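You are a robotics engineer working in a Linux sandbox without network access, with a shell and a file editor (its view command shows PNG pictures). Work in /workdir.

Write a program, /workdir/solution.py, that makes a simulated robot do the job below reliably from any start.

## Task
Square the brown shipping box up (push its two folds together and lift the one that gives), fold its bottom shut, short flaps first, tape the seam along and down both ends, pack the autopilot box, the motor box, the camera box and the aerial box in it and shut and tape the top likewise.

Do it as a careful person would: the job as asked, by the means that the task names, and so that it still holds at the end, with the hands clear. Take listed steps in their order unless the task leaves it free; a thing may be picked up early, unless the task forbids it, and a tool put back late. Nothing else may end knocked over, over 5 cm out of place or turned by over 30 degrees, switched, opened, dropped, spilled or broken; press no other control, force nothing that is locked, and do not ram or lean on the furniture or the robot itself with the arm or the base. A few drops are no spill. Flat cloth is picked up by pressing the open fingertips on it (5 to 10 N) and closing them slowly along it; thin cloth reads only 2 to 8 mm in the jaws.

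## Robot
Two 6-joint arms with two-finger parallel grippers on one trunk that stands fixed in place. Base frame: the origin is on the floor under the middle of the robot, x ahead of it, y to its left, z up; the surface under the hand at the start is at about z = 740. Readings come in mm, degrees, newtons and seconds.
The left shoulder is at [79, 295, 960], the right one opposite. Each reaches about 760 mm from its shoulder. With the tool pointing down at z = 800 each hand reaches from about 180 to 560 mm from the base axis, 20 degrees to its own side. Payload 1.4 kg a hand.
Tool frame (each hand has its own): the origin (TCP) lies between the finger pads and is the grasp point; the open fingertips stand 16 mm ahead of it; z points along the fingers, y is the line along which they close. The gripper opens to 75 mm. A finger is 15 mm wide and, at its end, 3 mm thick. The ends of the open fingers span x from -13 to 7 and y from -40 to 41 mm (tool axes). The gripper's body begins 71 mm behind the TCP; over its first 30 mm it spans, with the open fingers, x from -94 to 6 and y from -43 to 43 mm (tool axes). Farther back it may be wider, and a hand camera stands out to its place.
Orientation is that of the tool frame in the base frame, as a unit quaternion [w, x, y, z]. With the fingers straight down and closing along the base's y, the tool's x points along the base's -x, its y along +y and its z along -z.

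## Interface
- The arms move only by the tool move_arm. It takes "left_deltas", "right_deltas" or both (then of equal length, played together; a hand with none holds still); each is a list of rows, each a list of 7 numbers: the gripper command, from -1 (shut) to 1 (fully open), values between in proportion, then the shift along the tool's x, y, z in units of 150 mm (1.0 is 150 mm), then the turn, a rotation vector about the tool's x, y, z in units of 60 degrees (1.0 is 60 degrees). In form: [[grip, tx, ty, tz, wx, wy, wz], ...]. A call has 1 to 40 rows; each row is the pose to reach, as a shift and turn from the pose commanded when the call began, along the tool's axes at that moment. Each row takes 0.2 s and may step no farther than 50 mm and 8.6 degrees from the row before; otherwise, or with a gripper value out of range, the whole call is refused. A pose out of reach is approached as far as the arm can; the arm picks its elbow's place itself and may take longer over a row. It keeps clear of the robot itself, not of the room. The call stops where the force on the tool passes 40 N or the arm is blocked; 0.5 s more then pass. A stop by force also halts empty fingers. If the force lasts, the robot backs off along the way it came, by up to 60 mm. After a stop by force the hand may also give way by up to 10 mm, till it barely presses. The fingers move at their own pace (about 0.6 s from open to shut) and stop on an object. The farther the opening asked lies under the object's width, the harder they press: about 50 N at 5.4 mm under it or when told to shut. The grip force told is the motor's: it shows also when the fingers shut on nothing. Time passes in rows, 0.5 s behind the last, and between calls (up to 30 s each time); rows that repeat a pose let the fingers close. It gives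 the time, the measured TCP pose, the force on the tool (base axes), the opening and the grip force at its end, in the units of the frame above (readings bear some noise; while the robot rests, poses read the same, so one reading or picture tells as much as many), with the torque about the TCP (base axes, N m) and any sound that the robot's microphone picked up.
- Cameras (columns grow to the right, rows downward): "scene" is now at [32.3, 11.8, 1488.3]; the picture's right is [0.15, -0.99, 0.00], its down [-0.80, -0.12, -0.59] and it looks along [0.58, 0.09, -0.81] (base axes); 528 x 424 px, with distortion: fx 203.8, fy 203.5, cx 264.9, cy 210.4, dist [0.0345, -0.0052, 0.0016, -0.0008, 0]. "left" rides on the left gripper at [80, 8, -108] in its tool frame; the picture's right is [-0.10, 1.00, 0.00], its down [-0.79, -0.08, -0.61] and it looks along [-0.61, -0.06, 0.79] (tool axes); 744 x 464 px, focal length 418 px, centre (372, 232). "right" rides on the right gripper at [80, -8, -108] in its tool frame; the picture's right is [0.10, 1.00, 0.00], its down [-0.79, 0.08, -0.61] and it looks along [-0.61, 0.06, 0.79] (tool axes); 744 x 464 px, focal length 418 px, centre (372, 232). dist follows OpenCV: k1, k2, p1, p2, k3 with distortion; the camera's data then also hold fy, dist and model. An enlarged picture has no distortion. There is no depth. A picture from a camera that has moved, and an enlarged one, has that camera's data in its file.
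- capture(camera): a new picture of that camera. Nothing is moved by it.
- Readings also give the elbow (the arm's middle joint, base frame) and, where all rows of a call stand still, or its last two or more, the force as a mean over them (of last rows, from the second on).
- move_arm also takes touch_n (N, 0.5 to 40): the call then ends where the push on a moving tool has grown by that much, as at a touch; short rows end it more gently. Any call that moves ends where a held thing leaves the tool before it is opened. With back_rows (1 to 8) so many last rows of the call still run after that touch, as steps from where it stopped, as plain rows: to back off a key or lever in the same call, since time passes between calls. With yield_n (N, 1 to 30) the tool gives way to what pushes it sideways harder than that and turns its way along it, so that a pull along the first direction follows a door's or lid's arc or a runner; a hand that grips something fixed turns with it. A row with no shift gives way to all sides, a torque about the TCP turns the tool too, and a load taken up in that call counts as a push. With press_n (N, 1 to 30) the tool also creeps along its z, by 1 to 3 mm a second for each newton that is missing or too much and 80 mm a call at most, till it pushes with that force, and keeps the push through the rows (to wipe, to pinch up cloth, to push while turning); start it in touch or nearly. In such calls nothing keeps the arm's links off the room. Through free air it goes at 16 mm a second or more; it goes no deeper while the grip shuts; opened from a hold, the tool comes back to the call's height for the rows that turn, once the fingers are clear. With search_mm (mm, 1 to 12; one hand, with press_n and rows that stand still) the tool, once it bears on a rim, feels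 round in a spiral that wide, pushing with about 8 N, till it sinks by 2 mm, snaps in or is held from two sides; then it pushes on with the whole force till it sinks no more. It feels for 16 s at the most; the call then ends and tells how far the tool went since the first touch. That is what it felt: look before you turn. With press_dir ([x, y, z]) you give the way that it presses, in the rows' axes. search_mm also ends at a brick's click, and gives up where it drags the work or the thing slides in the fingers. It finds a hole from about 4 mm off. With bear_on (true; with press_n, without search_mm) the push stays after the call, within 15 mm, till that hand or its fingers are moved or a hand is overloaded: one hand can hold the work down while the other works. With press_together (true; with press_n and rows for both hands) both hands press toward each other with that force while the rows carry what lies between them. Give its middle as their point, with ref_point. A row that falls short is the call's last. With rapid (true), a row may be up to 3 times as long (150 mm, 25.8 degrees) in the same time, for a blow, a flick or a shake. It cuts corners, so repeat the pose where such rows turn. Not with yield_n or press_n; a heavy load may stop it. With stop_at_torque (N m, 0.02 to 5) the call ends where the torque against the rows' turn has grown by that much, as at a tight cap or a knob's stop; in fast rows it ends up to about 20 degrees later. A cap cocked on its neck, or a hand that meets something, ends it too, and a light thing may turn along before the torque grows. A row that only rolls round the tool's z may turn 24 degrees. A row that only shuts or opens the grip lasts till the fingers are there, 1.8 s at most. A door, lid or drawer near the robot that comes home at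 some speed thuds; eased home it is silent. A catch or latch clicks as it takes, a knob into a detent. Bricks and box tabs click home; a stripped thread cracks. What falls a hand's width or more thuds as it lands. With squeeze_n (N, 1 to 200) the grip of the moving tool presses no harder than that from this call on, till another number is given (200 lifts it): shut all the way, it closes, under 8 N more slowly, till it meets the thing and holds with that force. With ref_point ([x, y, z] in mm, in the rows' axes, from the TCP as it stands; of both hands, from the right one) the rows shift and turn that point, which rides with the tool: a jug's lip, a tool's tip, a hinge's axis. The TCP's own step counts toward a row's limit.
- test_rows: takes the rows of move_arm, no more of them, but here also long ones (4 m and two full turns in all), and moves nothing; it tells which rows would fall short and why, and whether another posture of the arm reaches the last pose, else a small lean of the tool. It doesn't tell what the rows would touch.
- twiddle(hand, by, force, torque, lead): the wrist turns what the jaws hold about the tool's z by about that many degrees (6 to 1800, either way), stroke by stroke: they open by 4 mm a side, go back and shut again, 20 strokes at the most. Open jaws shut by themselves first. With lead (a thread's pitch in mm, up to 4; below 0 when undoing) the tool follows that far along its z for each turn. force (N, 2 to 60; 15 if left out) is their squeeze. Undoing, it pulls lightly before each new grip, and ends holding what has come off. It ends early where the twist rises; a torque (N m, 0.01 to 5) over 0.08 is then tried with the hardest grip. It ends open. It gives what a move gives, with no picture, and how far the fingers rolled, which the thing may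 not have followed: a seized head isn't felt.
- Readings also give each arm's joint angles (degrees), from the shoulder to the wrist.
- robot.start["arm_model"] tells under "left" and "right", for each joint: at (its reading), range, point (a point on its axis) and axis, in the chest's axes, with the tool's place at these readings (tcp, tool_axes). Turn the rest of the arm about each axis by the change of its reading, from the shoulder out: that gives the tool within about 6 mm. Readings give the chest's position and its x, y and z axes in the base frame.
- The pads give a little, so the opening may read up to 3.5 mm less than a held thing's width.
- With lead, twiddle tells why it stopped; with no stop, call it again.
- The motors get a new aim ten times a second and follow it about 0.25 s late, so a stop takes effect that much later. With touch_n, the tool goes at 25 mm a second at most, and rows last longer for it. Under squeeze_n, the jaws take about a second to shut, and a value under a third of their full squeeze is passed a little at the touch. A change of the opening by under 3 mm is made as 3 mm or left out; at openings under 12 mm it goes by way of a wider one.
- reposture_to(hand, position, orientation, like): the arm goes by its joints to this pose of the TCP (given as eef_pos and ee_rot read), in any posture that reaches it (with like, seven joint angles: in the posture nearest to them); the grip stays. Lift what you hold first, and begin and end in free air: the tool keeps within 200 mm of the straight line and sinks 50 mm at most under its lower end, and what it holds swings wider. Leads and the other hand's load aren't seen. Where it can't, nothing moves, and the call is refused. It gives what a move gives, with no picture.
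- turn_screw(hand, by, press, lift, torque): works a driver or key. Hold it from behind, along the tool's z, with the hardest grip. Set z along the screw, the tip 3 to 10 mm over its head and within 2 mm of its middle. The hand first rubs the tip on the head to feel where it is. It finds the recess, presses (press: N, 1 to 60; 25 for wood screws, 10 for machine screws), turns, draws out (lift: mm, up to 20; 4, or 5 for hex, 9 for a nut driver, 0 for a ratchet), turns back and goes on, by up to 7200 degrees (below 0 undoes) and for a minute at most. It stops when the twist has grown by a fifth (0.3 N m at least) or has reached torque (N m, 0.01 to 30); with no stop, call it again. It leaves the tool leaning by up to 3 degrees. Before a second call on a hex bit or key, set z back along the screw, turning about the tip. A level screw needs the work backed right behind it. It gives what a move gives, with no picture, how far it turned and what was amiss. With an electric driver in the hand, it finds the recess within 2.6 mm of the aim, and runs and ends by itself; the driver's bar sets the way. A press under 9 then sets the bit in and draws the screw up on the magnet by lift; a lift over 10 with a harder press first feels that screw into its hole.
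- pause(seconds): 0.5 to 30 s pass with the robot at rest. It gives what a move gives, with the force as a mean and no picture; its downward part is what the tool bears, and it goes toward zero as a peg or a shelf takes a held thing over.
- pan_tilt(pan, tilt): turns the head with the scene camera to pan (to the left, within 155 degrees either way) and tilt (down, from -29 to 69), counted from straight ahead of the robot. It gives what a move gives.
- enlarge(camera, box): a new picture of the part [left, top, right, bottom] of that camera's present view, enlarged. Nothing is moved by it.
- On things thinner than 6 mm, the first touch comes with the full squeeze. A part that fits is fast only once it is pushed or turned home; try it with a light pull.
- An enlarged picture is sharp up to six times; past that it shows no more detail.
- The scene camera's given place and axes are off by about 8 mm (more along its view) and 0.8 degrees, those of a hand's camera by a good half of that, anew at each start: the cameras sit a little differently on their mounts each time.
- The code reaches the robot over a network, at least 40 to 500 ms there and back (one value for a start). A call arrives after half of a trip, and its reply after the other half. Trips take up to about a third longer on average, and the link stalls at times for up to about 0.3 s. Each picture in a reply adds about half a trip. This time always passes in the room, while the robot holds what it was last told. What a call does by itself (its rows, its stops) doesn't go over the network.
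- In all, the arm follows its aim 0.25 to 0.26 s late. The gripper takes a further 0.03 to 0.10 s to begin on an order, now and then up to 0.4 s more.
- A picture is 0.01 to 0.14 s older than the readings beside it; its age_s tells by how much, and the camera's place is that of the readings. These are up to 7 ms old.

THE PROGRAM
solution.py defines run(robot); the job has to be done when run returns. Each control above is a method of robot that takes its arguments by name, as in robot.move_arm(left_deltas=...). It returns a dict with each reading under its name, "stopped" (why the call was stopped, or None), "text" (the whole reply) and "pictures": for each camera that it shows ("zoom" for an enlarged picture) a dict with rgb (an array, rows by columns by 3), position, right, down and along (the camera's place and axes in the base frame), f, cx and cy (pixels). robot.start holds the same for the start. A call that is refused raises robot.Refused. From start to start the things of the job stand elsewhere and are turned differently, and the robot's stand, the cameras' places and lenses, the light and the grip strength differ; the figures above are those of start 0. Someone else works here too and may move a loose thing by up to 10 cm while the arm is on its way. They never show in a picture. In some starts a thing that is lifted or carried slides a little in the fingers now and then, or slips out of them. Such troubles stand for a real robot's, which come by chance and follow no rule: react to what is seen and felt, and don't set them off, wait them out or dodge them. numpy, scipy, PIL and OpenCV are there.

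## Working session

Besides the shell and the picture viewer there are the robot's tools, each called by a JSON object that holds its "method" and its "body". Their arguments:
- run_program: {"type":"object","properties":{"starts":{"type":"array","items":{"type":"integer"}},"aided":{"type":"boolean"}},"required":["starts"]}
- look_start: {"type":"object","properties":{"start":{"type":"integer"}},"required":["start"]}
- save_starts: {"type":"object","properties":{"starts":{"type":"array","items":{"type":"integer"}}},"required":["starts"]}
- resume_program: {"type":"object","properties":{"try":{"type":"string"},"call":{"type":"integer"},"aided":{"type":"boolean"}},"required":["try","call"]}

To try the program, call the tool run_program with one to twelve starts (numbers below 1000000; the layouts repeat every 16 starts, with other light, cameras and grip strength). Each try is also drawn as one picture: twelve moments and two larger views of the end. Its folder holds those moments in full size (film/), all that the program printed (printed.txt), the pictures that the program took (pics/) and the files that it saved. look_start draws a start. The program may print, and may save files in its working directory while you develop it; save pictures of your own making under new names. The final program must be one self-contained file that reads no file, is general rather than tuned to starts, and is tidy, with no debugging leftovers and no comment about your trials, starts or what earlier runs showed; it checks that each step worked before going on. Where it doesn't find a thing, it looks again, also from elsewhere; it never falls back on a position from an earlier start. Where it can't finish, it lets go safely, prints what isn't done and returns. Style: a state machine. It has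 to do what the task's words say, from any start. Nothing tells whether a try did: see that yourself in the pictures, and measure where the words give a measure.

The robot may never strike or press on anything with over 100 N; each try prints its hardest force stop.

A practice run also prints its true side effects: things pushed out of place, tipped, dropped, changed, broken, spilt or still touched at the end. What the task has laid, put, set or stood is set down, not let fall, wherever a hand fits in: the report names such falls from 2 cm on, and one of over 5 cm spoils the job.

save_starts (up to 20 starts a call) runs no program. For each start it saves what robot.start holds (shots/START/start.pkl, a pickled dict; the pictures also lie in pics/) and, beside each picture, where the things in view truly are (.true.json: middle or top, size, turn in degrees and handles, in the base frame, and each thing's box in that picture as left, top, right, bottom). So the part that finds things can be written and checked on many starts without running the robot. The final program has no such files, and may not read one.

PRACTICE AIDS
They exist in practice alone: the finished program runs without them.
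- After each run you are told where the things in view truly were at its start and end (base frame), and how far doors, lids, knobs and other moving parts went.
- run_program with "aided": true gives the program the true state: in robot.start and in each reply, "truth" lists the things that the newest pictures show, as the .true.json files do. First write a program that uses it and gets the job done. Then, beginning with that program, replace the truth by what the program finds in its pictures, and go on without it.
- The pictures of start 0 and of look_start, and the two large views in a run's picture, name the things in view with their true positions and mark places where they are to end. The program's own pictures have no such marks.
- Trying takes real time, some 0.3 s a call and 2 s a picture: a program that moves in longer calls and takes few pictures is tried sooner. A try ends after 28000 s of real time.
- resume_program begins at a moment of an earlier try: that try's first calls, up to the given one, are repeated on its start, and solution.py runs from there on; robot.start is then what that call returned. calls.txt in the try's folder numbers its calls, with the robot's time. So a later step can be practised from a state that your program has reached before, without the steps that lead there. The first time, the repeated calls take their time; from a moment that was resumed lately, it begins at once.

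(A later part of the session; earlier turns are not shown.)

```bash
cd /workdir; cat src/c_job.py
```

```text
# ---------------------------------------------------------------- the job

HEAD = -12, 57
WORKSPACE = corners((200, 760), (-760, 480), (TABLE,))
PARKED = {LEFT: vec(-62, -10, 110, 70, 90, 0), RIGHT: vec(-85, -10, 110, 70, 90, 0)}
ASIDE = {LEFT: vec(-25, -8, 104, 66, 90, 0), RIGHT: vec(-25, -8, 104, 66, 90, 0)}
# Where the fingertips are shown to the scene camera (x, y, z), and how (heading, tilt, roll).
SHOWN = ((420, 110, 970, -90, 40, -90), (420, 200, 830, -90, 40, -90), (330, 400, 900, -30, 60, -90),
         (510, 110, 830, -60, 60, -90), (330, 110, 900, -60, 75, -90), (420, 300, 970, -30, 90, 0),
         (330, 110, 970, -90, 60, 0), (510, 110, 900, -90, 60, 0))
STANDING = Place(418, -25, -90)
SURE, LIKELY = 0.7, 0.58
GENTLE, FIRM = 16, 200
GUN_REST = Place(460, -480, 55).moved(*-HANDLE[:2])
# The jaws in the axes of the gun: as it is taken for taping, as it then hangs in them, and as it can be carried.
TAKEN, HUNG = lean(0, 12) @ rz(180), lean(0, 17) @ rz(180)
CARRYING = lean(0, 25), lean(0, 31), lean(0, 37), TAKEN
# The roller's push, how far the upright gun gives way to it, and the length of tape that one rip unwinds.
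ROLLING, GIVE, RIP = 8.5, 10.0, 18.6
RIM = {'bottom': WALL + FLAP, 'top': WALL + CARD}
# Where each small box goes (along and across the big one), how the tool tilts and leans, and where along it it is held.
PACKING = {'autopilot': (-54, 40, -10, 17, 33), 'motor': (-20, -42, -1, -16, 13),
           'camera': (64, -44, 22, -17, -20), 'aerial': (58, 46, 19, 15, -20)}


def crease(angle):
    """The moment (N mm) that holds a short flap at an angle."""
    return np.interp(angle, [0, 22, 60, 95, 160], [50, 140, 210, 220, 240])


class Stretch:
    """A way of the roller over a face of the box, counted from the middle of its top, and the gun's pitch along it."""

    def __init__(self, start, ahead, inward, length, pitches):
        self.start, self.ahead, self.inward = vec(*start), vec(*ahead), vec(*inward)
        self.length, self.pitches = length, pitches

    def spot(self, along, off=0.0):
        pitch = np.interp(along, (self.length / 2, self.length), self.pitches)
        return self.start + along * self.ahead - off * self.inward, pitch


BRINK = Stretch((85, -55, 12), (-1, 0, 0), -UP, 10, (85, 85))
FAR_WALL = Stretch((125.5, 0, -46), UP, (-1, 0, 0), 38, (85, 85))
SEAM = Stretch((103, 0, 12), (-1, 0, 0), -UP, 208, (85, 32))
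NEAR_WALL = Stretch((-116, 0, -13), -UP, (1, 0, 0), 33, (32, 36))


class Grasp:
    """How the jaws sit on a small box, in that box's axes."""

    def __init__(self, item, turn, tilt, side=0.0, along=0.0):
        self.R = lean(turn, tilt, side)
        self.width = item.form[1]
        self.point = rz(turn) @ (along, 0, max(item.form[2] - 10.0, 22.0))
        self.wide = gap(self.width + 32)

    def aim(self, place, grip):
        return Aim(place.at(*self.point), place.R @ self.R, grip)

    def holds(self, hand):
        return self.width - 10 < hand.width < self.width + 5

    def bulk(self, item):
        radius = item.form[2] / 2
        spots = corners(*((radius - size / 2, size / 2 - radius) for size in item.form[:2]), (radius,))
        return np.c_[(spots - self.point) @ self.R, np.full(len(spots), radius + 3)]


class Job:
    """The state machine: each state does one step, checks it, and names the next state."""

    def __init__(self, robot):
        self.rig = Rig(robot)
        self.left, self.right = self.hands = self.rig.hands
        self.eye = Eye(robot, self.hands)
        self.box = Thing('shipping box', 'brown', tube, (2.0, FLAP), 360)
        self.gun = Thing('tape gun', 'orange', gun, (), 360)
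        self.loose = [Thing(name, colour, cuboid, size, 90 if size[0] == size[1] else 180)
                      for name, (colour, size) in ITEMS.items()]
        self.end, self.stretch, self.whole = 'bottom', None, False
        self.roller = self.pin = None
        self.drift = self.steer = self.yielded = self.rolled = self.ripped_at = self.rips = 0
        self.decoys = self.ground = self.station = self.packing = self.taping = self.gun_home = None
        self.held = self.grasp = self.gun_jaws = None

    # ------------------------------------------------------------ moving about and looking

    def blocks(self, *but):
        things = [t for t in [self.box, self.gun] + self.loose if t.place and t not in but and t is not self.held]
        return [thing.block() for thing in things]

    def travel(self, aims, *but):
        self.rig.travel(aims, self.blocks(*but))

    @staticmethod
    def choose(options, moves):
        """The first option whose moves (aims by hand) are well within reach, else the one that is most nearly so."""
        return max(options, key=lambda option: min(4, *(h.leeway(aim) for aims in moves(option) for h, aim in aims.items())))

    def withdraw(self, hands, postures):
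        self.travel({h: h.posed(postures[h.side]) for h in hands})
        for h in hands:
            self.rig.resync(h)

    def stand_aside(self, *hands):
        self.withdraw(hands or self.hands, ASIDE)

    def park(self, *hands):
        self.withdraw(hands or self.hands, PARKED)

    def look_for(self, thing, points, margin):
        """A picture in which the tape gun and other things whose colours would mislead are blanked out."""
        view = self.eye.look(points, margin)
        if self.gun.place and self.gun is not thing and self.gun is not self.held:
            view.hide(self.gun.solids(), 10)
        if self.decoys and thing in (self.box, self.gun):
            view.hide(self.decoys, 3)
        return view

    def glance(self, thing, loose=(), lead=-1.0, least=SURE):
        """Looks for a thing round its last place, and notes a place that suits it well, and better by `lead`."""
        last = thing.place
        view = self.look_for(thing, np.concatenate(thing.solids()), 115)
        fit = view.find(thing, [last], loose)
        if fit[0] < 0.8 or not fit[1].near(last, 20, 12):
            other = view.find(thing, self.seeds(thing, view), loose)
            fit = other if other[0] > fit[0] + 0.06 else fit
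        found = fit[0] >= max(least, view.agreement(view.votes(thing.colour, view.scale(last.p)), thing.solids()) + lead)
        if found:
            self.note(thing, *fit[1:])
        return found

    @staticmethod
    def seeds(thing, view):
        """Places from which to fit a thing: on each patch of its colour, turned every way."""
        middle = np.concatenate(thing.solids(Place(0, 0, 0))).mean(axis=0)
        spots = view.blobs(thing.colour, middle[2], 8000 if thing.colour == 'brown' else 150)[:3]
        return [Place(*spot[:2], yaw).moved(*-middle[:2]) for spot in spots for yaw in range(0, thing.period, 45)]

    @staticmethod
    def note(thing, place, form):
        last = thing.place or place
        if thing.shape is tube and form[1] == FLAP:
            if abs(wrap(place.yaw - last.yaw)) > 90:
                place, form = place.moved(0, 0, 180), (180 - form[0], FLAP)
            if form[0] > 135:
                place, form = place.moved(WIDTH * cos(form[0]), 0), (180 - form[0], FLAP)
        thing.place, thing.form = Place(place.x, place.y, last.yaw + wrap(place.yaw - last.yaw, thing.period)), form

    def search(self, thing, view, loose=()):
        """Looks for a thing in a picture of the whole table, and then closely."""
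        seeds = self.seeds(thing, view)
        for least, seed in product((SURE, LIKELY), seeds[::thing.period // 45]):
            near = [s for s in seeds if s.near(seed, 250 if thing is self.box else 120, 360)]
            self.note(thing, *view.find(thing, near, loose)[1:])
            if self.glance(thing, loose, least=least):
                return True
        return False

    def locate(self, thing, loose=()):
        """Finds a thing anew: near its last place, else all over the table with the arms out of the way."""
        if not (thing.place and self.glance(thing, loose)):
            self.park()
            if not self.search(thing, self.look_for(thing, WORKSPACE, 0), loose):
                raise Trouble('the %s is not to be seen' % thing.name)
        return thing.place

    def find_box(self, loose=()):
        self.stand_aside()
        return self.locate(self.box, loose)

    def recognise(self, *outlines):
        """Gives the shipping box that of these outlines (shape, form) which suits it best, and finds its place."""
        self.stand_aside()
        view, fits = self.look_for(self.box, np.concatenate(self.box.solids()), 150), []
        for shape, form in outlines:
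            box = Thing(self.box.name, 'brown', shape, form, 360 if shape is tube else 180)
            box.place = self.box.place
            seeds = [seed for seed in self.seeds(box, view) if abs(wrap(seed.yaw - box.place.yaw)) < 50]
            fits.append((view.find(box, seeds + [box.place]), box))
        log('   outlines', [round(f[0][0], 2) for f in fits])
        fit, self.box = max(fits, key=lambda pair: pair[0][0] - (abs(wrap(pair[0][1].yaw - pair[1].place.yaw, 180)) > 45) / 5)
        self.note(self.box, *fit[1:])
        self.locate(self.box, (8, 0) if self.box.shape is tube else ())

    def approach(self, thing, aims):
        """Takes hands next to a thing, and makes sure that it has not been moved meanwhile."""
        self.travel(aims)
        was = thing.place
        if self.glance(thing, lead=0.1) and not thing.place.near(was, 18, 8):
            raise Moved('the %s has been moved' % thing.name)
        thing.place = was

    def sight(self, item):
        """Where a small box lies, going by the camera of the left hand over it as well."""
        agreement, place, _ = self.eye.from_hand(self.left).find(item, [item.place])
        if agreement < 0.6 or not place.near(item.place, 24, 14):
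            raise Moved('the %s box is no longer where it was' % item.name)
        return item.place.toward(place, 0.6)

    def sight_held(self, item, grasp):
        """How far the small box in the left hand is off its aim, as the scene camera sees it."""
        aim = self.left.aim
        solid = aim.p + (item.solids(Place(0, 0, 0))[0] - UP * TABLE - grasp.point) @ grasp.R @ aim.R.T
        middle = Place(*solid.mean(axis=0)[:2], 0)
        held = Thing(item.name, item.colour, lambda place: [solid + place.p - middle.p])
        agreement, place, _ = self.look_for(item, solid, 70).find(held, [middle])
        log('   held', round(agreement, 2), place.p - middle.p, DEV['truth'].get(item.name + ' box', {}).get('centre', 0) - solid.mean(axis=0))
        return (place.p - middle.p) * (agreement > 0.6 and place.near(middle, 35, 360))

    def on_table(self, place, length, width):
        """The share of a rectangle that lies on bare table, or on things that will have gone."""
        spots = np.meshgrid(np.linspace(-length / 2, length / 2, 9), np.linspace(-width / 2, width / 2, 9), 0.0)
        cells = np.int32((place.all(np.reshape(spots, (3, -1)).T)[:, :2] + (0, 1000)) / 5)
        return self.ground[tuple(np.clip(cells, 0, np.array(self.ground.shape) - 1).T)].mean()

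    # ------------------------------------------------------------ getting ready

    def calibrate(self):
        """Shows the fingertips to the scene camera, to learn the errors of its place and of the arms' joints."""
        self.eye.turn(*HEAD)
        sightings = []
        unknown = [Block(Place(0, 0, 0), [corners((x, 900), (-900, 900), (TABLE, TABLE + z))]) for x, z in ((150, 62), (575, 230))]
        for x, y, z, heading, tilt, roll in SHOWN:
            self.rig.travel({h: point_aim(vec(x, y * h.side - 40, z), lean(heading * h.side, tilt) @ rz(roll * h.side))
                             for h in self.hands}, unknown)
            for h in self.hands:
                view = self.eye.look(h.point(), 130)
                pixel = view.fingertip(h)
                if pixel is not None:
                    sightings.append((view, h, h.q, pixel))
        self.eye.calibrate(sightings)
        return 'survey'

    def survey(self):
        """Finds every thing and the free table, and chooses where to work."""
        self.park()
        self.locate(self.gun)
        view = self.look_for(self.box, WORKSPACE, 0)
        for thing in [self.box] + self.loose:
            if not self.search(thing, view):
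                self.locate(thing)
        self.tell_ends()
        self.gun_home = self.gun.place
        grid = np.stack(np.meshgrid(np.arange(0, 1000, 5.0), np.arange(-1000, 1000, 5.0), TABLE, indexing='ij'), -1)[:, :, 0]
        ground = view.sample(view.any('beige'), grid) > 0.5
        things = cv2.dilate(view.cover([s for t in [self.box] + self.loose for s in t.solids()]), np.ones((9, 9), np.uint8))
        self.ground = cv2.medianBlur((ground | (view.sample(things, grid) > 0.5)).astype(np.uint8), 5)
        self.decoys = view.patches(view.any('brown', 'orange') & ~view.hidden & (things == 0))
        x = max((458, 468, 448), key=lambda x: round(self.on_table(Place(x, -125, -90), 400, 284), 2))
        self.station = Place(x, -50, -90)
        self.taping = {'bottom': Place(min(x, 460), -50, -34), 'top': Place(min(x, 460), -115, -36)}
        self.packing = max(Place(390, 15, -90), Place(398, 22, -90), key=lambda place: self.on_table(place, 227, 157))
        return 'clear'

    def tell_ends(self):
        """The slots between the flat box's upper flaps lie nearer to its left fold, which tells its ends apart."""
        view = self.eye.look(self.box.solids()[0], 20)

        def darkness(place):
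            spots = np.stack(np.meshgrid(np.arange(15.0, 66), np.r_[-112:-65, 65:112], 7.0), -1)[:, :, 0]
            light = view.sample(view.light, place.all(spots))
            return np.mean(np.median(light, axis=1) - light.min(axis=1))

        self.box.place = max(self.box.place, self.box.place.moved(WIDTH, 0, 180), key=darkness)

    # ------------------------------------------------------------ carrying the small boxes

    def lane(self):
        """The room that the shipping box and the hands round it will need."""
        steps = [self.box.place.moved(75, 0).toward(self.station.moved(75, 0), s).moved(-75, 0) for s in np.linspace(0, 1, 7)]
        work = Block(Place(0, 0, 0), [corners((150, 600), (-330, 150), (TABLE, TABLE + 250))])
        return [work] + [self.box.block(place) for place in steps]

    def packing_block(self):
        return Block(self.packing, carton(self.packing, RIM['top']))

    def fits(self, item, grasp, place, blocks):
        """Whether the left hand can come down on a small box at a place, and go up again."""
        down = grasp.aim(place, grasp.wide)
        aims = down, down.shifted(UP * 50)
        return (self.left.leeway(*aims) > 2.5 and (down.p + down.R @ LENS)[2] > TABLE + 34
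                and all(np.all(self.left.room(aim, blocks)[1:] > 2) for aim in aims))

    def grasps(self, item, place, blocks):
        """The grasps that the left hand can take on a small box, the straightest first."""
        options = product(range(0, 360, item.period), (0, 15, -15, 30, 42, 50), (0, 8, -8, 16, -16))
        for option in sorted(options, key=lambda o: abs(o[1]) / 5 + abs(o[2])):
            if self.fits(item, Grasp(item, *option), place, blocks):
                yield Grasp(item, *option)

    def packing_grasp(self, item, place, blocks):
        _, _, tilt, _, along = PACKING[item.name]
        grasps = [Grasp(item, turn, tilt, 0, along) for turn in range(0, 360, item.period)]
        return next((g for g in grasps if self.fits(item, g, place, blocks + [self.packing_block()])), None)

    def spots(self, item, keep_off):
        """Free places for a small box, with room for the fingers; first those from which it can be packed at once."""
        def outline(thing, place, finger_room):
            sizes = thing.form[0] + finger_room * 0.7, thing.form[1] + finger_room * 2
            return place.all(corners(*(np.linspace(-size / 2, size / 2, 6) for size in sizes), (1,)))

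        others, second = [t for t in self.loose if t is not item], []
        blocks, margins = [t.block() for t in others], [Block(t.place, [outline(t, t.place, 33)]) for t in others]
        places = [Place(x, y, yaw) for x in range(280, 640, 10) for y in range(200, 420, 15) for yaw in (-90, 0)]
        for place in sorted(places, key=lambda p: p.x + abs(p.y - 265) / 2 + (p.yaw + 90) / 6):
            bare, wide = outline(item, place, 0), outline(item, place, 33)
            if (all(block.distance(bare).min() > 20 for block in keep_off) and all(m.distance(bare).min() > 0 for m in margins)
                    and all(block.distance(wide).min() > 0 for block in blocks)
                    and self.on_table(place, item.form[0] + 36, item.form[1] + 36) == 1):
                if self.packing_grasp(item, place, blocks):
                    yield place
                else:
                    second.append(place)
        yield from (place for place in second[::5] if next(self.grasps(item, place, blocks + [self.packing_block()]), None))

    def shift(self, item, keep_off):
        """Carries a small box to a free place. Tells whether there was a way."""
        blocks, spots = self.blocks(item), self.spots(item, keep_off)
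        places = []
        for count in (6, 400):
            places += [spot.moved(0, 0, turn) for spot in islice(spots, count) for turn in range(0, 360, item.period)]
            for grasp, place in product(islice(self.grasps(item, item.place, blocks), 6), places):
                if self.fits(item, grasp, place, blocks):
                    self.pick(item, grasp)
                    self.put(item, grasp, place)
                    return True
        return False

    def fetch(self, item):
        """Drags a small box under a fingertip to where it can be grasped. Tells whether there was a way."""
        h, rig, blocks, top = self.left, self.rig, self.blocks(item), item.form[2]

        def tip(place, share, z, press=0.0, pull=0.0):
            point = place.at(0, 0, top + z) + way * share - 6 * unit(way)
            return point_aim(point, lean(h.azimuth(point), tilt) @ rz(roll), SHUT, pull * unit(way) - UP * press)

        for length, turn in product((70, 110), (0, 25, -25, 50, -50, 90, -90, 135, -135, 180)):
            way = rz(h.azimuth(item.place.p) + turn) @ (-length, 0, 0)
            path = [Place(*(item.place.p + way * share)[:2], item.place.yaw) for share in (0.25, 0.5, 0.75, 1)]
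            outlines = np.concatenate([item.solids(place)[0] for place in path])
            if (all(block.distance(outlines).min() > 6 for block in blocks) and self.on_table(path[-1], 110, 110) > 0.9
                    and next(self.grasps(item, path[-1], blocks), None)):
                for tilt, roll in product((10, 25, 40, 50, 58), (0, -90)):
                    aims = [tip(item.place, share, z) for share in (0, 1) for z in (0, 40)]
                    if h.leeway(*aims) > 4 and all(np.all(h.room(aim, blocks) > 8) for aim in aims):
                        self.travel({h: aims[1]})
                        rig.settle(h, tries=1)
                        place = self.sight(item)
                        rig.do({h: tip(place, 0, 14)}, Leg({h: tip(place, 0, -4, 1.5)}, step=5))
                        level = h.point()[2] - TABLE - top
                        rig.do({h: tip(place, 0, level, 4)}, Leg({h: tip(place, 1, level, 4, 1.5)}, step=12),
                               Leg({h: tip(place, 1, level)}, rows=2), {h: tip(place, 1, 40)})
                        item.place = path[-1]
                        return True
        return False

    def pick(self, item, grasp):
        h, rig = self.left, self.rig
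        self.travel({h: grasp.aim(item.place, grasp.wide).shifted(UP * 50)})
        rig.settle(h, tries=1)
        down = grasp.aim(self.sight(item), grasp.wide)
        rig.do({h: down.shifted(UP * 36)}, Leg({h: down}, step=12))
        rig.settle(h, tries=2)
        if h.error()[2] < 9:
            rig.do(Leg({h: Aim(grip=SHUT)}, rows=6), squeeze_n=GENTLE)
        if not grasp.holds(h):
            rig.do(Leg({h: Aim(grip=1.0)}, rows=3), {h: down.shifted(UP * 50, 1.0)}, squeeze_n=FIRM)
            raise Trouble('the %s box was missed' % item.name)
        self.held, self.grasp = item, grasp
        h.bear(1.2, bulk=grasp.bulk(item))
        rig.do(Leg({h: down.shifted(UP * 50, SHUT)}, step=20))

    def put(self, item, grasp, place):
        h, rig = self.left, self.rig
        down = grasp.aim(place, SHUT)
        self.travel({h: down.shifted(UP * 50)})
        rig.do(Leg({h: down.shifted(UP * 10)}, step=16), Leg({h: down.shifted(-UP * 2)}, step=6))
        h.bear()
        item.place, self.held = place, None
        rig.do(Leg({h: Aim(grip=gap(grasp.width + 24))}, rows=3), Leg({h: Aim(down.p + UP * 50)}, step=25), squeeze_n=FIRM)

    def clear(self):
        """Takes the small boxes that are in the way to the left of the table."""
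        lane = self.lane()
        self.park(self.left)
        for item in self.loose:
            self.locate(item)
        in_way = [item for item in self.loose
                  if min(block.distance(item.solids()[0]).min() for block in lane) < 12
                  or not next(self.grasps(item, item.place, [self.packing_block()]), None)]
        if not in_way:
            return 'drag'
        in_way.sort(key=lambda item: -item.place.y)
        if not (any(self.shift(item, lane) for item in in_way) or any(self.fetch(item) for item in in_way)):
            raise Trouble('the %s box cannot be moved out of the way' % in_way[0].name)
        return 'clear'

    # ------------------------------------------------------------ squaring the box up

    def drag(self):
        """Slides the flat box to the station under the fingertips, stroke by stroke."""
        place = self.find_box()
        if place.near(self.station, 11, 3):
            return 'square'
        start, goal = place.moved(75, 0), self.station.moved(75, 0)
        end = start.toward(goal, min(1.0, 48 / max(abs(wrap(goal.yaw - start.yaw)), 1)))
        holds = self.drag_holds(start, end)
        if not holds:
            end = Place(*start.toward(goal, 0.7).p[:2], start.yaw)
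            holds = self.drag_holds(start, end, alone=True)
        if not holds:
            raise Trouble('the flat box is out of reach')

        def tips(share, height, press=0.0, pull=0.0):
            aims = {}
            for h, (spot, tilt) in holds.items():
                tip, way = start.toward(end, share).at(*spot, height), end.at(*spot, 0) - start.at(*spot, 0)
                push = pull * way / max(np.linalg.norm(way), 12) - UP * press
                aims[h] = point_aim(tip, lean(h.azimuth(tip), tilt), SHUT, push)
            return aims

        self.approach(self.box, tips(0, 45))
        self.rig.do(tips(0, 22), Leg(tips(0, 7), step=5), Leg(tips(0, 7, 5), rows=3),
                    *(Leg(tips(share, 7, 5, 3), step=16) for share in (0.15, 0.4, 0.7, 1)), Leg(tips(1, 7, 5, 3), rows=2),
                    Leg(tips(1, 7, 5), rows=1), Leg(tips(1, 10), rows=2), tips(1, 50))
        self.box.place = end.moved(-75, 0)
        return 'drag'

    def drag_holds(self, start, end, alone=False):
        """Where on the flat box, and how tilted, the fingers are to press."""
        def holds(h, spots):
            for spot in spots:
                tips = [place.at(*spot, z) for place in (start, end) for z in (7, 50)]
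                tilts = [t for t in (5, 15, 25, 35, 43) if h.leeway(*(point_aim(p, lean(h.azimuth(p), t)) for p in tips)) > 4]
                if tilts:
                    yield spot, tilts[0], vec(tips[0][1], tips[2][1])

        if alone:
            options = [{h: hold[:2]} for h in self.hands for hold in holds(h, [(0, 0), (40, 0), (-40, 0)])]
            return min(options, key=lambda o: sum(tilt + abs(spot[0]) for spot, tilt in o.values()), default=None)
        spots = list(product((-140, -80, 0, 80, 140), (-90, 0, 90)))
        pairs = [(a, b) for a, b in product(holds(self.left, spots), holds(self.right, spots)) if min(a[2] - b[2]) > 150]
        best = min(pairs, key=lambda p: p[0][1] + p[1][1] + np.linalg.norm(np.add(p[0][0], p[1][0])) / 4, default=None)
        return best and {self.left: best[0][:2], self.right: best[1][:2]}

    def raising(self, place, shear, force, across_box=0.0):
        """The right fingertip's aim as it pushes the lying box's right wall up to an angle."""
        along, across = vec(cos(shear), 0, sin(shear)), vec(-sin(shear), 0, cos(shear))
        if shear <= 90:
            tip, push = WIDTH * along + (4, 0, -np.interp(shear, [10, 90], [4, 18])), vec(-force, 0, 0)
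        else:
            tip, push = 130 * along - 4 * across, force * across
        R = place.R @ ry(np.interp(shear, [30, 100], [-3, 10])) @ rz(90) @ DOWN
        return point_aim(place.at(*tip + (113, across_box, 0)), R, SHUT, place.R @ push)

    def square(self):
        """Pushes the flat box's two folds together and lifts the right one, till its walls stand."""
        left, right, rig = self.left, self.right, self.rig
        place = self.box.place.moved(0, -4)
        tool = {left: place.R @ ry(-33) @ rz(90) @ DOWN, right: place.R @ ry(-3) @ rz(90) @ DOWN}
        level = {left: 0.0, right: 0.0}

        def tip(h, u, z, push=(0, 0, 0)):
            return point_aim(place.at(u, 0, z + level[h]), tool[h], SHUT, place.R @ push)

        def squeeze(force, z):
            return Leg({left: tip(left, -113, 0, (0.7 * force, 0, -6 - 0.3 * force)),
                        right: tip(right, 263, z, (-force, 0, 0))}, step=12)

        def arc(shear, force):
            return Leg({left: tip(left, -113, 0, (0.7 * force, 0, -min(6, 2 + force) - 0.3 * force)),
                        right: self.raising(place, shear, force)}, step=15)

        self.approach(self.box, {left: tip(left, -127, 40), right: tip(right, 284, 40)})
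        rig.do({left: tip(left, -127, 14), right: tip(right, 284, 14)})
        rig.settle(left, right)
        rig.do(Leg({left: tip(left, -127, -3, (0, 0, -6)), right: tip(right, 284, -3, (0, 0, -5))}, step=4))
        level.update({h: np.clip(h.point()[2] - TABLE, -10, 10) for h in self.hands})
        place = place.moved(place.local(left.point())[0] + 113, 0)
        rig.do({right: tip(right, 296, 6)}, Leg({right: tip(right, 263, 4, (-2, 0, 0))}, step=8), squeeze(4, 3), squeeze(8, 2))
        flat = np.linalg.norm(left.point() - right.point())
        rig.do(squeeze(12, 16))
        for lift in (16, 24):
            rig.do(squeeze(26, lift), Leg(squeeze(26, lift + 3).aims, rows=2))
            rig.do(arc(14, 16), arc(22, 12))
            if np.linalg.norm(left.point() - right.point()) < flat - 3.5:
                rig.do(arc(35, 8), arc(55, 5), arc(75, 3), arc(90, 2), arc(98, 2))
                rig.wait(3)
                rig.do(arc(75, 0), arc(55, 0), arc(35, 0))
                break
        rig.do(Leg({h: h.aim.shifted(0) for h in self.hands}, rows=2),
               {left: tip(left, -140, 60), right: right.aim.shifted(place.R @ (30, 0, 20))})
        self.box.place, self.box.form = place.moved(0, 4), (45.0, FLAP)
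        return 'check_square'

    def check_square(self):
        self.recognise(*((tube, (shear, FLAP)) for shear in (2.0, 25.0, 45.0, 70.0, 90.0)))
        shear = self.box.form[0]
        if shear < 14:
            self.box.form = (2.0, FLAP)
            return 'drag'
        return 'overbend' if shear < 84 else 'stand'

    def overbend(self):
        """Pins the box by a flap and bends its walls far over, so that they spring back to square."""
        left, right, rig = self.left, self.right, self.rig
        place, shear = self.box.place, self.box.form[0]
        tool = lean(place.yaw + 75, 47) @ rz(78)

        def pin(v, z, force=0.0):
            return {left: point_aim(place.at(5, v, z), tool, SHUT, -UP * force)}

        def push(angle, force, step):
            return Leg({right: self.raising(place, angle, force, -25)}, step=step)

        self.approach(self.box, {**pin(-140, 50), right: push(shear, 0, 0).aims[right].shifted(place.R @ (28, 0, 0))})
        rig.do(pin(-105, 18))
        rig.settle(left, right)
        rig.do(Leg(pin(-105, -4, 2), step=5))
        level = left.point()[2] - TABLE
        rig.do(pin(-105, level, 9))
        for _ in range(2 if shear < 70 else 1):
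            rig.do(*(push(angle, 2, 15) for angle in np.linspace(shear, 130, 5)), push(140, 6, 10))
            rig.wait(4)
            snap()
            rig.do(*(push(angle, 0, 22) for angle in (120, 100, 75)))
            shear = 80
        rig.do(Leg(pin(-105, level + 3), rows=2), pin(-115, 24),
               {**pin(-150, 50), right: right.aim.shifted(place.R @ (25, 0, 15))})
        self.box.form = (88.0, FLAP)
        return 'check_square'
```

```bash
cd /workdir; cat src/a_arm.py
```

```text
"""Squares up a flat shipping box, shuts and tapes its bottom, packs four small boxes and shuts and tapes its top."""
import re
from collections import Counter
from functools import partial
from itertools import islice, product

import cv2
import numpy as np
from scipy.ndimage import binary_fill_holes
from scipy.optimize import least_squares
from scipy.spatial.transform import Rotation as Rot


class Trouble(Exception):
    """A step cannot be done as planned."""


class Moved(Trouble):
    """A thing is no longer where it was seen."""


# ---------------------------------------------------------------- geometry (mm, degrees, newtons)

UP = np.array([0.0, 0.0, 1.0])


def vec(*values):
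    return np.array(values, float)


def unit(v):
    return np.asarray(v, float) / np.linalg.norm(v)


def sin(deg):
    return np.sin(np.radians(deg))


def cos(deg):
    return np.cos(np.radians(deg))


def rx(deg):
    return vec([1, 0, 0], [0, cos(deg), -sin(deg)], [0, sin(deg), cos(deg)])


def ry(deg):
    return vec([cos(deg), 0, sin(deg)], [0, 1, 0], [-sin(deg), 0, cos(deg)])


def rz(deg):
    return vec([cos(deg), -sin(deg), 0], [sin(deg), cos(deg), 0], [0, 0, 1])


def bearing(v):
    return np.degrees(np.arctan2(v[1], v[0]))


def wrap(deg, period=360):
    return (deg + period / 2) % period - period / 2


def corners(xs, ys, zs):
    return np.array([(x, y, z) for x in xs for y in ys for z in zs], float)


TABLE = 740.0
DOWN = np.diag([-1.0, 1.0, -1.0])


class Place:
    """Where a thing stands on the table and how it is turned."""

    def __init__(self, x, y, yaw):
        self.x, self.y, self.yaw = x, y, yaw
        self.p, self.R = vec(x, y, TABLE), rz(yaw)

    def at(self, *point):
        return self.p + self.R @ point

    def all(self, points):
        return self.p + points @ self.R.T

    def local(self, points):
        return (points - self.p) @ self.R

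    def moved(self, u, v, turn=0.0):
        return Place(*self.at(u, v, 0)[:2], self.yaw + turn)

    def toward(self, other, share):
        return Place(*(self.p + (other.p - self.p) * share)[:2], self.yaw + wrap(other.yaw - self.yaw) * share)

    def near(self, other, mm, deg):
        return np.linalg.norm(self.p - other.p) < mm and abs(wrap(self.yaw - other.yaw)) < deg


class Block:
    """The room that solids (arrays of points) take up, as an upright cuboid turned like a place."""

    def __init__(self, place, solids):
        points = place.local(np.concatenate(solids))
        self.place, self.low, self.high = place, points.min(axis=0), points.max(axis=0)

    def distance(self, points):
        local = self.place.local(points)
        return np.linalg.norm(np.maximum(np.maximum(self.low - local, local - self.high), 0), axis=-1)


def lean(heading, tilt, side=0.0):
    """A tool that points down, but by `tilt` toward the heading and by `side` to the left of it."""
    return rz(heading) @ rx(side) @ ry(-tilt) @ DOWN


# ---------------------------------------------------------------- the arms

LEFT, RIGHT = 1, -1
LIMITS = vec([-148, 173], [-88, 118], [2, 175], [-88, 88], [2, 178], [-118, 118])
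STIFFNESS = vec(80, 80, 80, 10, 10, 10)
FRICTION = vec(0.23, 0.55, 0.38, 0.28, 0.32, 0.28)
MOST_BEND, MOST_GROWTH = 126.0, 27.0
FLANGE = vec([0, 0, 1], [0, 1, 0], [-1, 0, 0])
WRIST_TO_TCP = vec(44, 0, 166.3)
TIP = vec(0, 0, 16)
LENS = vec(80, 0, -108)
GRIPPER = vec([-46, 0, -100, 48], [-44, 0, -160, 44], [25, 0, -120, 28], [80, 0, -108, 29])
FINGER = vec([-3, 2, 10, 6], [-11, 7, -10, 12], [-22, 11, -33, 17], [-38, 14, -55, 22])


def arm_base(side):
    return vec(60, 300 * side, 960)


def forward(side, q):
    """The tool's position and axes at these joint angles, and the points and axes of the six joints."""
    R0 = rz(-side * q[0])
    shoulder = arm_base(side) + R0 @ [20, 0, 0]
    elbow = shoulder + R0 @ ry(q[1]) @ [0, 0, 264]
    wrist = elbow + R0 @ ry(q[1] + q[2] - 90) @ [245, 0, 60]
    R3 = R0 @ ry(q[1] + q[2] + q[3] - 90)
    swivel = wrist + R3 @ [74, 0, 0]
    R = R3 @ rz(side * (q[4] - 90)) @ rx(-side * q[5]) @ FLANGE
    points = np.array([arm_base(side), shoulder, elbow, wrist, swivel, swivel])
    axes = np.array([-side * UP, R0[:, 1], R0[:, 1], R0[:, 1], side * R3[:, 2], -side * R[:, 2]])
    return swivel + R @ WRIST_TO_TCP, R, points, axes


def inverse(side, p, R):
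    """The joint angles for a pose, and how much farther the arm could stretch."""
    w = p - R @ WRIST_TO_TCP - arm_base(side)
    L = rz(-bearing(w)) @ R @ FLANGE.T
    swivel = np.degrees(np.arcsin(np.clip(L[1, 0], -1, 1)))
    pitch = wrap(bearing((L[0, 0], -L[2, 0])) - 60) + 60
    M = rz(-swivel) @ ry(-pitch) @ L
    out, up = np.hypot(w[0], w[1]) - 20 - 74 * cos(pitch), w[2] + 74 * sin(pitch)
    a, b, span = 264.0, np.hypot(245, 60), np.hypot(out, up)
    d = np.clip(span, 15.0, a + b - 0.01)
    bend = 180 - np.degrees(np.arccos((a * a + b * b - d * d) / (2 * a * b)))
    q2 = bearing((up, out)) - np.degrees(np.arccos((a * a + d * d - b * b) / (2 * a * d)))
    q3 = bend + bearing((245, 60))
    q = vec(-side * bearing(w), q2, q3, pitch - q2 - q3 + 90, 90 + side * swivel, -side * bearing(M[1:, 1]))
    return q, a + b - 2 - span


def plate_room(side, q):
    """How far the wrist and its camera keep from the plate that carries the arms."""
    p, R, joints, _ = forward(side, q)
    parts = [(p + R @ LENS, 30), (joints[3], 46), (joints[4], 34)]
    return min(np.hypot(max(c[0] - 165, 0), max(c[2] - 857, 0)) - r for c, r in parts)


class Aim:
    """A pose of a hand, its grip command, and the push that it gives there at a point of the tool."""

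    def __init__(self, p=None, R=None, grip=None, push=(0, 0, 0), at=TIP):
        self.p, self.R, self.grip, self.push, self.at = p, R, grip, vec(*push), at

    def after(self, last):
        p, R, grip = (b if a is None else a for a, b in zip((self.p, self.R, self.grip), (last.p, last.R, last.grip)))
        return Aim(p, R, grip, self.push, self.at)

    def point(self):
        return self.p + self.R @ self.at

    def shifted(self, by, grip=None, push=(0, 0, 0)):
        return Aim(self.p + by, self.R, self.grip if grip is None else grip, push, self.at)

    def back(self, mm, grip=None):
        return self.shifted(-mm * self.R[:, 2], grip)

    def wrench(self):
        return np.r_[self.push, np.cross(self.R @ self.at / 1000, self.push)]


SHUT = -1.0


def gap(mm):
    """The grip command for an opening."""
    return min(mm / 37.5 - 1, 1.0)


def point_aim(point, R, grip=SHUT, push=(0, 0, 0), at=TIP):
    return Aim(point - R @ at, R, grip, push, at)


class Hand:
    """What a hand reads and is told. Its aims are true poses: its joints read off by `zero`, its place by `offset`."""

    def __init__(self, name, side, reply):
        self.name, self.side = name, side
        self.zero, self.offset = np.zeros(6), np.zeros(3)
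        self.bear()
        self.read(reply)
        self.rest(gap(self.width), self.reading)

    def bear(self, weight=0.0, at=(0, 0, 0), bulk=()):
        """Notes what the hand holds: its weight, where that acts, and balls (x, y, z, radius) round it."""
        self.weight, self.weight_at, self.bulk = weight, vec(*at), np.reshape(bulk, (-1, 4))

    def read(self, reply):
        w, x, y, z = reply[self.name + '_ee_rot']
        self.reading = vec(*reply[self.name + '_eef_pos']), Rot.from_quat([x, y, z, w]).as_matrix()
        self.q = np.delete(vec(*reply[self.name + '_joint angles']), 2)
        self.width = reply[self.name + '_grip_width']
        self.p, self.R = self.pose(self.q)

    def adjust(self, zero, offset):
        q = self.joints(self.aim.p, self.aim.R)
        self.zero, self.offset = zero, offset
        (self.p, self.R), self.aim = self.pose(self.q), self.posed(q, self.aim.grip)

    def pose(self, q):
        p, R = forward(self.side, q + self.zero)[:2]
        return p + self.offset, R

    def rest(self, grip, sent):
        """Makes the hand aim where it is, given the pose that it was last sent to."""
        self.sent, self.aim = sent, Aim(self.p, self.R, grip)
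        self.lead, self.bias, self.bend = np.zeros(6), np.zeros(6), 0.0

    def point(self, at=TIP):
        return self.p + self.R @ at

    def error(self):
        return self.point(self.aim.at) - self.aim.point()

    def joints(self, p, R):
        return inverse(self.side, p - self.offset, R)[0] - self.zero

    def margins(self, aim):
        """The margins of an aim to the joints' limits, to full stretch and to the plate. Below 0 it is out of reach."""
        q, stretch = inverse(self.side, aim.p - self.offset, aim.R)
        q = q - self.zero
        return np.r_[q - LIMITS[:, 0], LIMITS[:, 1] - q, stretch / 5, plate_room(self.side, q)]

    def leeway(self, *aims):
        return min(self.margins(aim).min() for aim in aims)

    def reachable(self, aim):
        """The aim, with the tool leaning a little about its point if that brings it within reach."""
        def leant(turn):
            return point_aim(aim.point(), Rot.from_rotvec(np.radians(turn)).as_matrix() @ aim.R, aim.grip, aim.push, aim.at)

        if self.leeway(aim) > 1:
            return aim
        turn = least_squares(lambda t: np.r_[t, 10 * np.minimum(self.margins(leant(t)) - 1.5, 0)], np.zeros(3)).x
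        return leant(turn) if np.linalg.norm(turn) < 20 else aim

    def azimuth(self, point):
        return bearing(point - arm_base(self.side))

    def posed(self, q, grip=None):
        return Aim(*self.pose(q), grip)

    def balls(self, aim):
        """Balls round the hand, its forearm and its load: their centres and radii."""
        finger = FINGER + (0, 18.75 * (1 + (self.aim.grip if aim.grip is None else aim.grip)), 0, 0)
        parts = np.r_[GRIPPER, finger, finger * (1, -1, 1, 1), self.bulk]
        elbow, wrist, swivel = forward(self.side, self.joints(aim.p, aim.R) + self.zero)[2][2:5] + self.offset
        arm = [swivel, wrist, wrist + (elbow - wrist) / 3, wrist + (elbow - wrist) / 1.5]
        return np.r_[aim.p + parts[:, :3] @ aim.R.T, arm], np.r_[parts[:, 3], 42, 45, 42, 42]

    def room(self, aim, blocks, others=()):
        """How far the hand keeps from the table, from each block, and from each other set of balls."""
        centres, radii = self.balls(aim)
        gaps = [centres[:, 2] - TABLE] + [block.distance(centres) for block in blocks]
        gaps += [np.min(np.linalg.norm(centres[:, None] - c, axis=2) - r, axis=1) for c, r in others]
        return np.min(np.array(gaps) - radii, axis=1)

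    def route(self, aim, blocks, others):
        """Three aims between which the joints can swing to an aim, raising the arm as far as things in the way need."""
        q0, q1 = self.joints(self.aim.p, self.aim.R), self.joints(aim.p, aim.R)
        need = np.minimum(20, np.minimum(self.room(self.aim, blocks, others), self.room(aim, blocks, others)) - 3)
        least, best = min(self.leeway(self.aim), 0.0) - 0.4, (-np.inf, None)
        raises = [vec(0, -up, fold, 0, 0, 0) for up, fold in ((0, 0), (10, 0), (22, 0), (22, 14), (38, 0), (45, 22))]
        for a, b in sorted(product(raises, raises), key=lambda pair: np.abs(pair).sum()):
            stops = [q0, q0 + a, q1 + b, q1]
            way = [q for u, v in zip(stops, stops[1:]) for q in np.linspace(u, v, int(np.abs(v - u).max() / 5) + 2)]
            aims = [self.posed(q, aim.grip) for q in way]
            if self.leeway(*aims) > least and all(np.allclose(self.joints(m.p, m.R), q, atol=1) for m, q in zip(aims, way)):
                spare = min(np.min(self.room(m, blocks, others) - need) for m in aims)
                best = max(best, (spare, stops), key=lambda b: b[0])
                if spare >= 0:
                    break
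        if best[0] < -18:
            raise Trouble('the %s hand finds no way to %s' % (self.name, np.round(aim.p)))
        return [self.posed(best[1][1]), self.posed(best[1][2], aim.grip), aim]

    def way(self, start, end, swing=False):
        """The pose at each share of a leg: on a straight line, or with the joints turning evenly."""
        if swing:
            q0, q1 = self.joints(start.p, start.R), self.joints(end.p, end.R)
            return lambda share: self.pose(q0 + (q1 - q0) * share)
        turn = Rot.from_matrix(start.R.T @ end.R).as_rotvec()
        a, b = start.p + start.R @ end.at, end.point()

        def straight(share):
            R = start.R @ Rot.from_rotvec(turn * share).as_matrix()
            return a + (b - a) * share - R @ end.at, R
        return straight

    def command(self, q, wrench):
        """The pose to ask for, and how far off it lies, for the soft joints to give (most of) a wrench at q."""
        p, R, points, axes = forward(self.side, q + self.zero)
        unbent, room = forward(self.side, q)[0], min(plate_room(self.side, q) / 2, 16)
        for share in np.arange(1.0, 0.0, -0.03):
            force = share * wrench[:3] + UP * self.weight
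            torque = share * wrench[3:] + np.cross(R @ self.weight_at / 1000, UP) * self.weight
            load = np.sum(axes * (torque + np.cross((p - points) / 1000, force)), axis=1)
            asked = np.clip(q + np.degrees(load / STIFFNESS) + self.lead + self.bias, LIMITS[:, 0] + 0.3, LIMITS[:, 1] - 0.3)
            asked[2] = max(asked[2], 20.0)
            pose = forward(self.side, asked)[:2]
            bend = np.linalg.norm(pose[0] - unbent)
            if bend < MOST_BEND and plate_room(self.side, asked) > room:
                break
        return pose + (bend,)

    def correct(self, gain=0.8, most=6.0):
        """Adds what the hand still lacks of its aim to its command, up to a push of about `most` newtons."""
        bias = self.bias + gain * (self.joints(self.aim.p, self.aim.R) - self.q)
        self.bias = bias / max(1.0, np.max(np.abs(bias) / (most * vec(0.3, 0.3, 0.3, 1.2, 1.0, 0.6))))


def rows_needed(poses, step):
    """How many rows a list of evenly spaced poses takes."""
    pace = max(max(np.linalg.norm(b[0] - a[0]) / step, np.degrees(Rot.from_matrix(a[1].T @ b[1]).magnitude()) / 7.5)
               for a, b in zip(poses, poses[1:]))
    return max(1, int(np.ceil((len(poses) - 1) * pace)))


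FELL_SHORT = re.compile(r'(left|right) hand out of reach.*?row (\d+).*?short by ([\d.]+) mm')


class Leg:
    """A stretch of motion: aims by hand, its least number of rows, its longest step, and whether the joints swing."""

    def __init__(self, aims, rows=1, step=40.0, swing=False):
        self.aims, self.rows, self.step, self.swing = aims, rows, step, swing


class Rig:
    """Moves the two soft arms, feeding forward the forces, loads and joint friction that would bend them off."""

    def __init__(self, robot):
        self.robot, self.heard, self.snaps, self.stopped = robot, '', 0, None
        self.hands = Hand('left', LEFT, robot.start), Hand('right', RIGHT, robot.start)

    def go(self, *legs, **options):
        """Plays legs (a bare dict of aims is a plain leg). Tells whether they ran without a stop."""
        legs = [leg if isinstance(leg, Leg) else Leg(leg) for leg in legs]
        used = [h for h in self.hands if any(h in leg.aims for leg in legs)]
        now, plan = {h: h.aim for h in used}, {h: [] for h in used}
        for leg in legs:
            to = {h: h.reachable(leg.aims[h].after(now[h])) if h in leg.aims else now[h] for h in used}
            ways = {h: h.way(now[h], to[h], leg.swing) for h in used}
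            n = max([leg.rows] + [int(np.linalg.norm(to[h].push - now[h].push) / 4 + 0.99) for h in used] +
                    [rows_needed([way(s) for s in np.linspace(0, 1, 9)], leg.step) for way in ways.values()])
            for h in used:
                least = min(h.leeway(now[h]), 0.0) - 0.5
                for s in np.arange(1, n + 1) / n:
                    aim = h.reachable(Aim(*ways[h](s), at=to[h].at))
                    if h.leeway(aim) < least:
                        raise Trouble('the %s hand cannot reach %s' % (h.name, np.round(aim.p)))
                    wrench = now[h].wrench() * (1 - s) + to[h].wrench() * s
                    grip = now[h].grip if leg.swing and s < 0.5 else to[h].grip
                    plan[h].append((h.joints(aim.p, aim.R), wrench, grip, leg.swing and h in leg.aims))
            now = to
        rows = {h: self.commands(h, plan[h]) for h in used}
        for h in used:
            h.aim = now[h]
        return self.send(rows, options)

    def do(self, *legs, **options):
        if not self.go(*legs, **options):
            raise Trouble('a move was stopped: %s' % self.stopped)
        for h in self.hands:
            if np.linalg.norm(h.error()) > 42:
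                raise Trouble('the %s hand is held up' % h.name)

    def travel(self, aims, blocks):
        """Takes hands through free air to their aims: together, or in turn where they would meet."""
        routes = {}
        for h, aim in aims.items():
            others = [o.balls(a) for o in self.hands if o is not h for a in (o.aim, aims.get(o, o.aim))]
            routes[h] = [h.aim] + h.route(h.reachable(aim), blocks, others)
        for group in [[h] for h in aims] if len(aims) > 1 and self.meet(routes) else [list(aims)]:
            legs = [Leg({h: routes[h][k + 1] for h in group}, swing=True) for k in range(3)
                    if any(np.linalg.norm(routes[h][k + 1].p - routes[h][k].p) > 0.5 for h in group)]
            self.do(*legs or [{h: aims[h] for h in group}])

    def meet(self, routes):
        """Whether the hands would come too near each other on these routes."""
        gaps = []
        for k, share in product(range(3), np.linspace(0, 1, 9)):
            left, right = (Aim(*h.way(*routes[h][k:k + 2], True)(share), 1.0) for h in self.hands)
            gaps.append(self.hands[0].room(left, [], [self.hands[1].balls(right)])[1])
        return min(gaps) < min(25, gaps[0] - 3, gaps[-1] - 3)

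    @staticmethod
    def commands(h, plan):
        rows, last = [], h.joints(h.aim.p, h.aim.R)
        for q, wrench, grip, afresh in plan:
            h.lead, last = np.clip(h.lead + q - last, -FRICTION, FRICTION), q
            h.bias = h.bias * (0.6 if afresh else 1.0)
            rows.append(h.command(q, wrench) + (grip,))
        return rows

    @staticmethod
    def at_once(rows):
        """How many rows make a call: a push that grows much within one would be taken for a blocked arm."""
        count = 40
        for h in rows[0]:
            bends = vec(h.bend, *(row[h][2] for row in rows))
            count = min(count, *np.flatnonzero(bends - np.minimum.accumulate(bends) > MOST_GROWTH) - 1, 40)
        return max(count, 1)

    def send(self, rows, options):
        """Sends rows, parting those that step too far. After a stop the hands aim where they are."""
        fine, last, self.heard = [], {h: h.sent for h in rows}, ''
        for row in zip(*rows.values()):
            row = dict(zip(rows, row))
            n = max(rows_needed([last[h], row[h]], 46.0) for h in rows)
            ways = {h: h.way(Aim(*last[h]), Aim(*row[h][:2], at=np.zeros(3))) for h in rows}
            fine += [{h: ways[h](k / n) + row[h][2:] for h in rows} for k in range(1, n + 1)]
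            last = {h: row[h][:2] for h in rows}
        while fine:
            part, deltas = fine[:self.at_once(fine)], {}
            for h in rows:
                p0, R0 = h.sent
                deltas[h.name + '_deltas'] = [
                    np.r_[grip, R0.T @ (p - p0) / 150, np.degrees(Rot.from_matrix(R0.T @ R).as_rotvec()) / 60].tolist()
                    for p, R, _, grip in (row[h] for row in part)]
            reply = self.note(self.robot.move_arm(**deltas, **options))
            short = {hand: (int(row), float(mm)) for hand, row, mm in FELL_SHORT.findall(reply['text'])}
            count = min([len(part)] + [row for row, _ in short.values()])
            for h in rows:
                (p, R, h.bend, grip), before = part[count - 1][h], part[count - 2][h][0] if count > 1 else h.sent[0]
                lacking = short.get(h.name, (0, 0.0))[1]
                h.sent = p + (before - p) * lacking / max(np.linalg.norm(before - p), lacking, 1e-6), R
                if reply['stopped']:
                    h.rest(part[0][h][3], h.reading)
                elif any(mm > 8 for _, mm in short.values()):
                    h.rest(grip, h.sent)
                    self.stopped = 'it would meet the robot'
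            if self.stopped:
                return False
            fine = fine[count:]
        return True

    def note(self, reply):
        for h in self.hands:
            h.read(reply)
        self.stopped = reply['stopped']
        heard = ' '.join(line for line in reply['text'].splitlines() if line.startswith('heard'))
        self.heard, self.snaps = self.heard + heard, self.snaps + ('snap' in heard)
        return reply

    def resync(self, h):
        """Sends a free hand to its aim by an absolute order if it is far off: a stop leaves its command unknown."""
        if np.linalg.norm(h.error()) > 7 or Rot.from_matrix(h.R.T @ h.aim.R).magnitude() > np.radians(1.8):
            h.sent, h.bias = forward(h.side, h.joints(h.aim.p, h.aim.R))[:2], np.zeros(6)
            self.note(self.robot.reposture_to(hand=h.name, position=h.sent[0].tolist(), like=np.insert(h.q, 2, 0).tolist(),
                                              orientation=np.roll(Rot.from_matrix(h.sent[1]).as_quat(), 1).tolist()))

    def wait(self, seconds):
        self.note(self.robot.pause(seconds=seconds))

    def settle(self, *hands, within=2.0, tries=3):
        """Brings free hands onto their aims."""
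        for _ in range(tries):
            off = [h for h in hands if np.linalg.norm(h.error()) > within]
            for h in off:
                h.correct()
            if off:
                self.go({h: h.aim for h in off})
```

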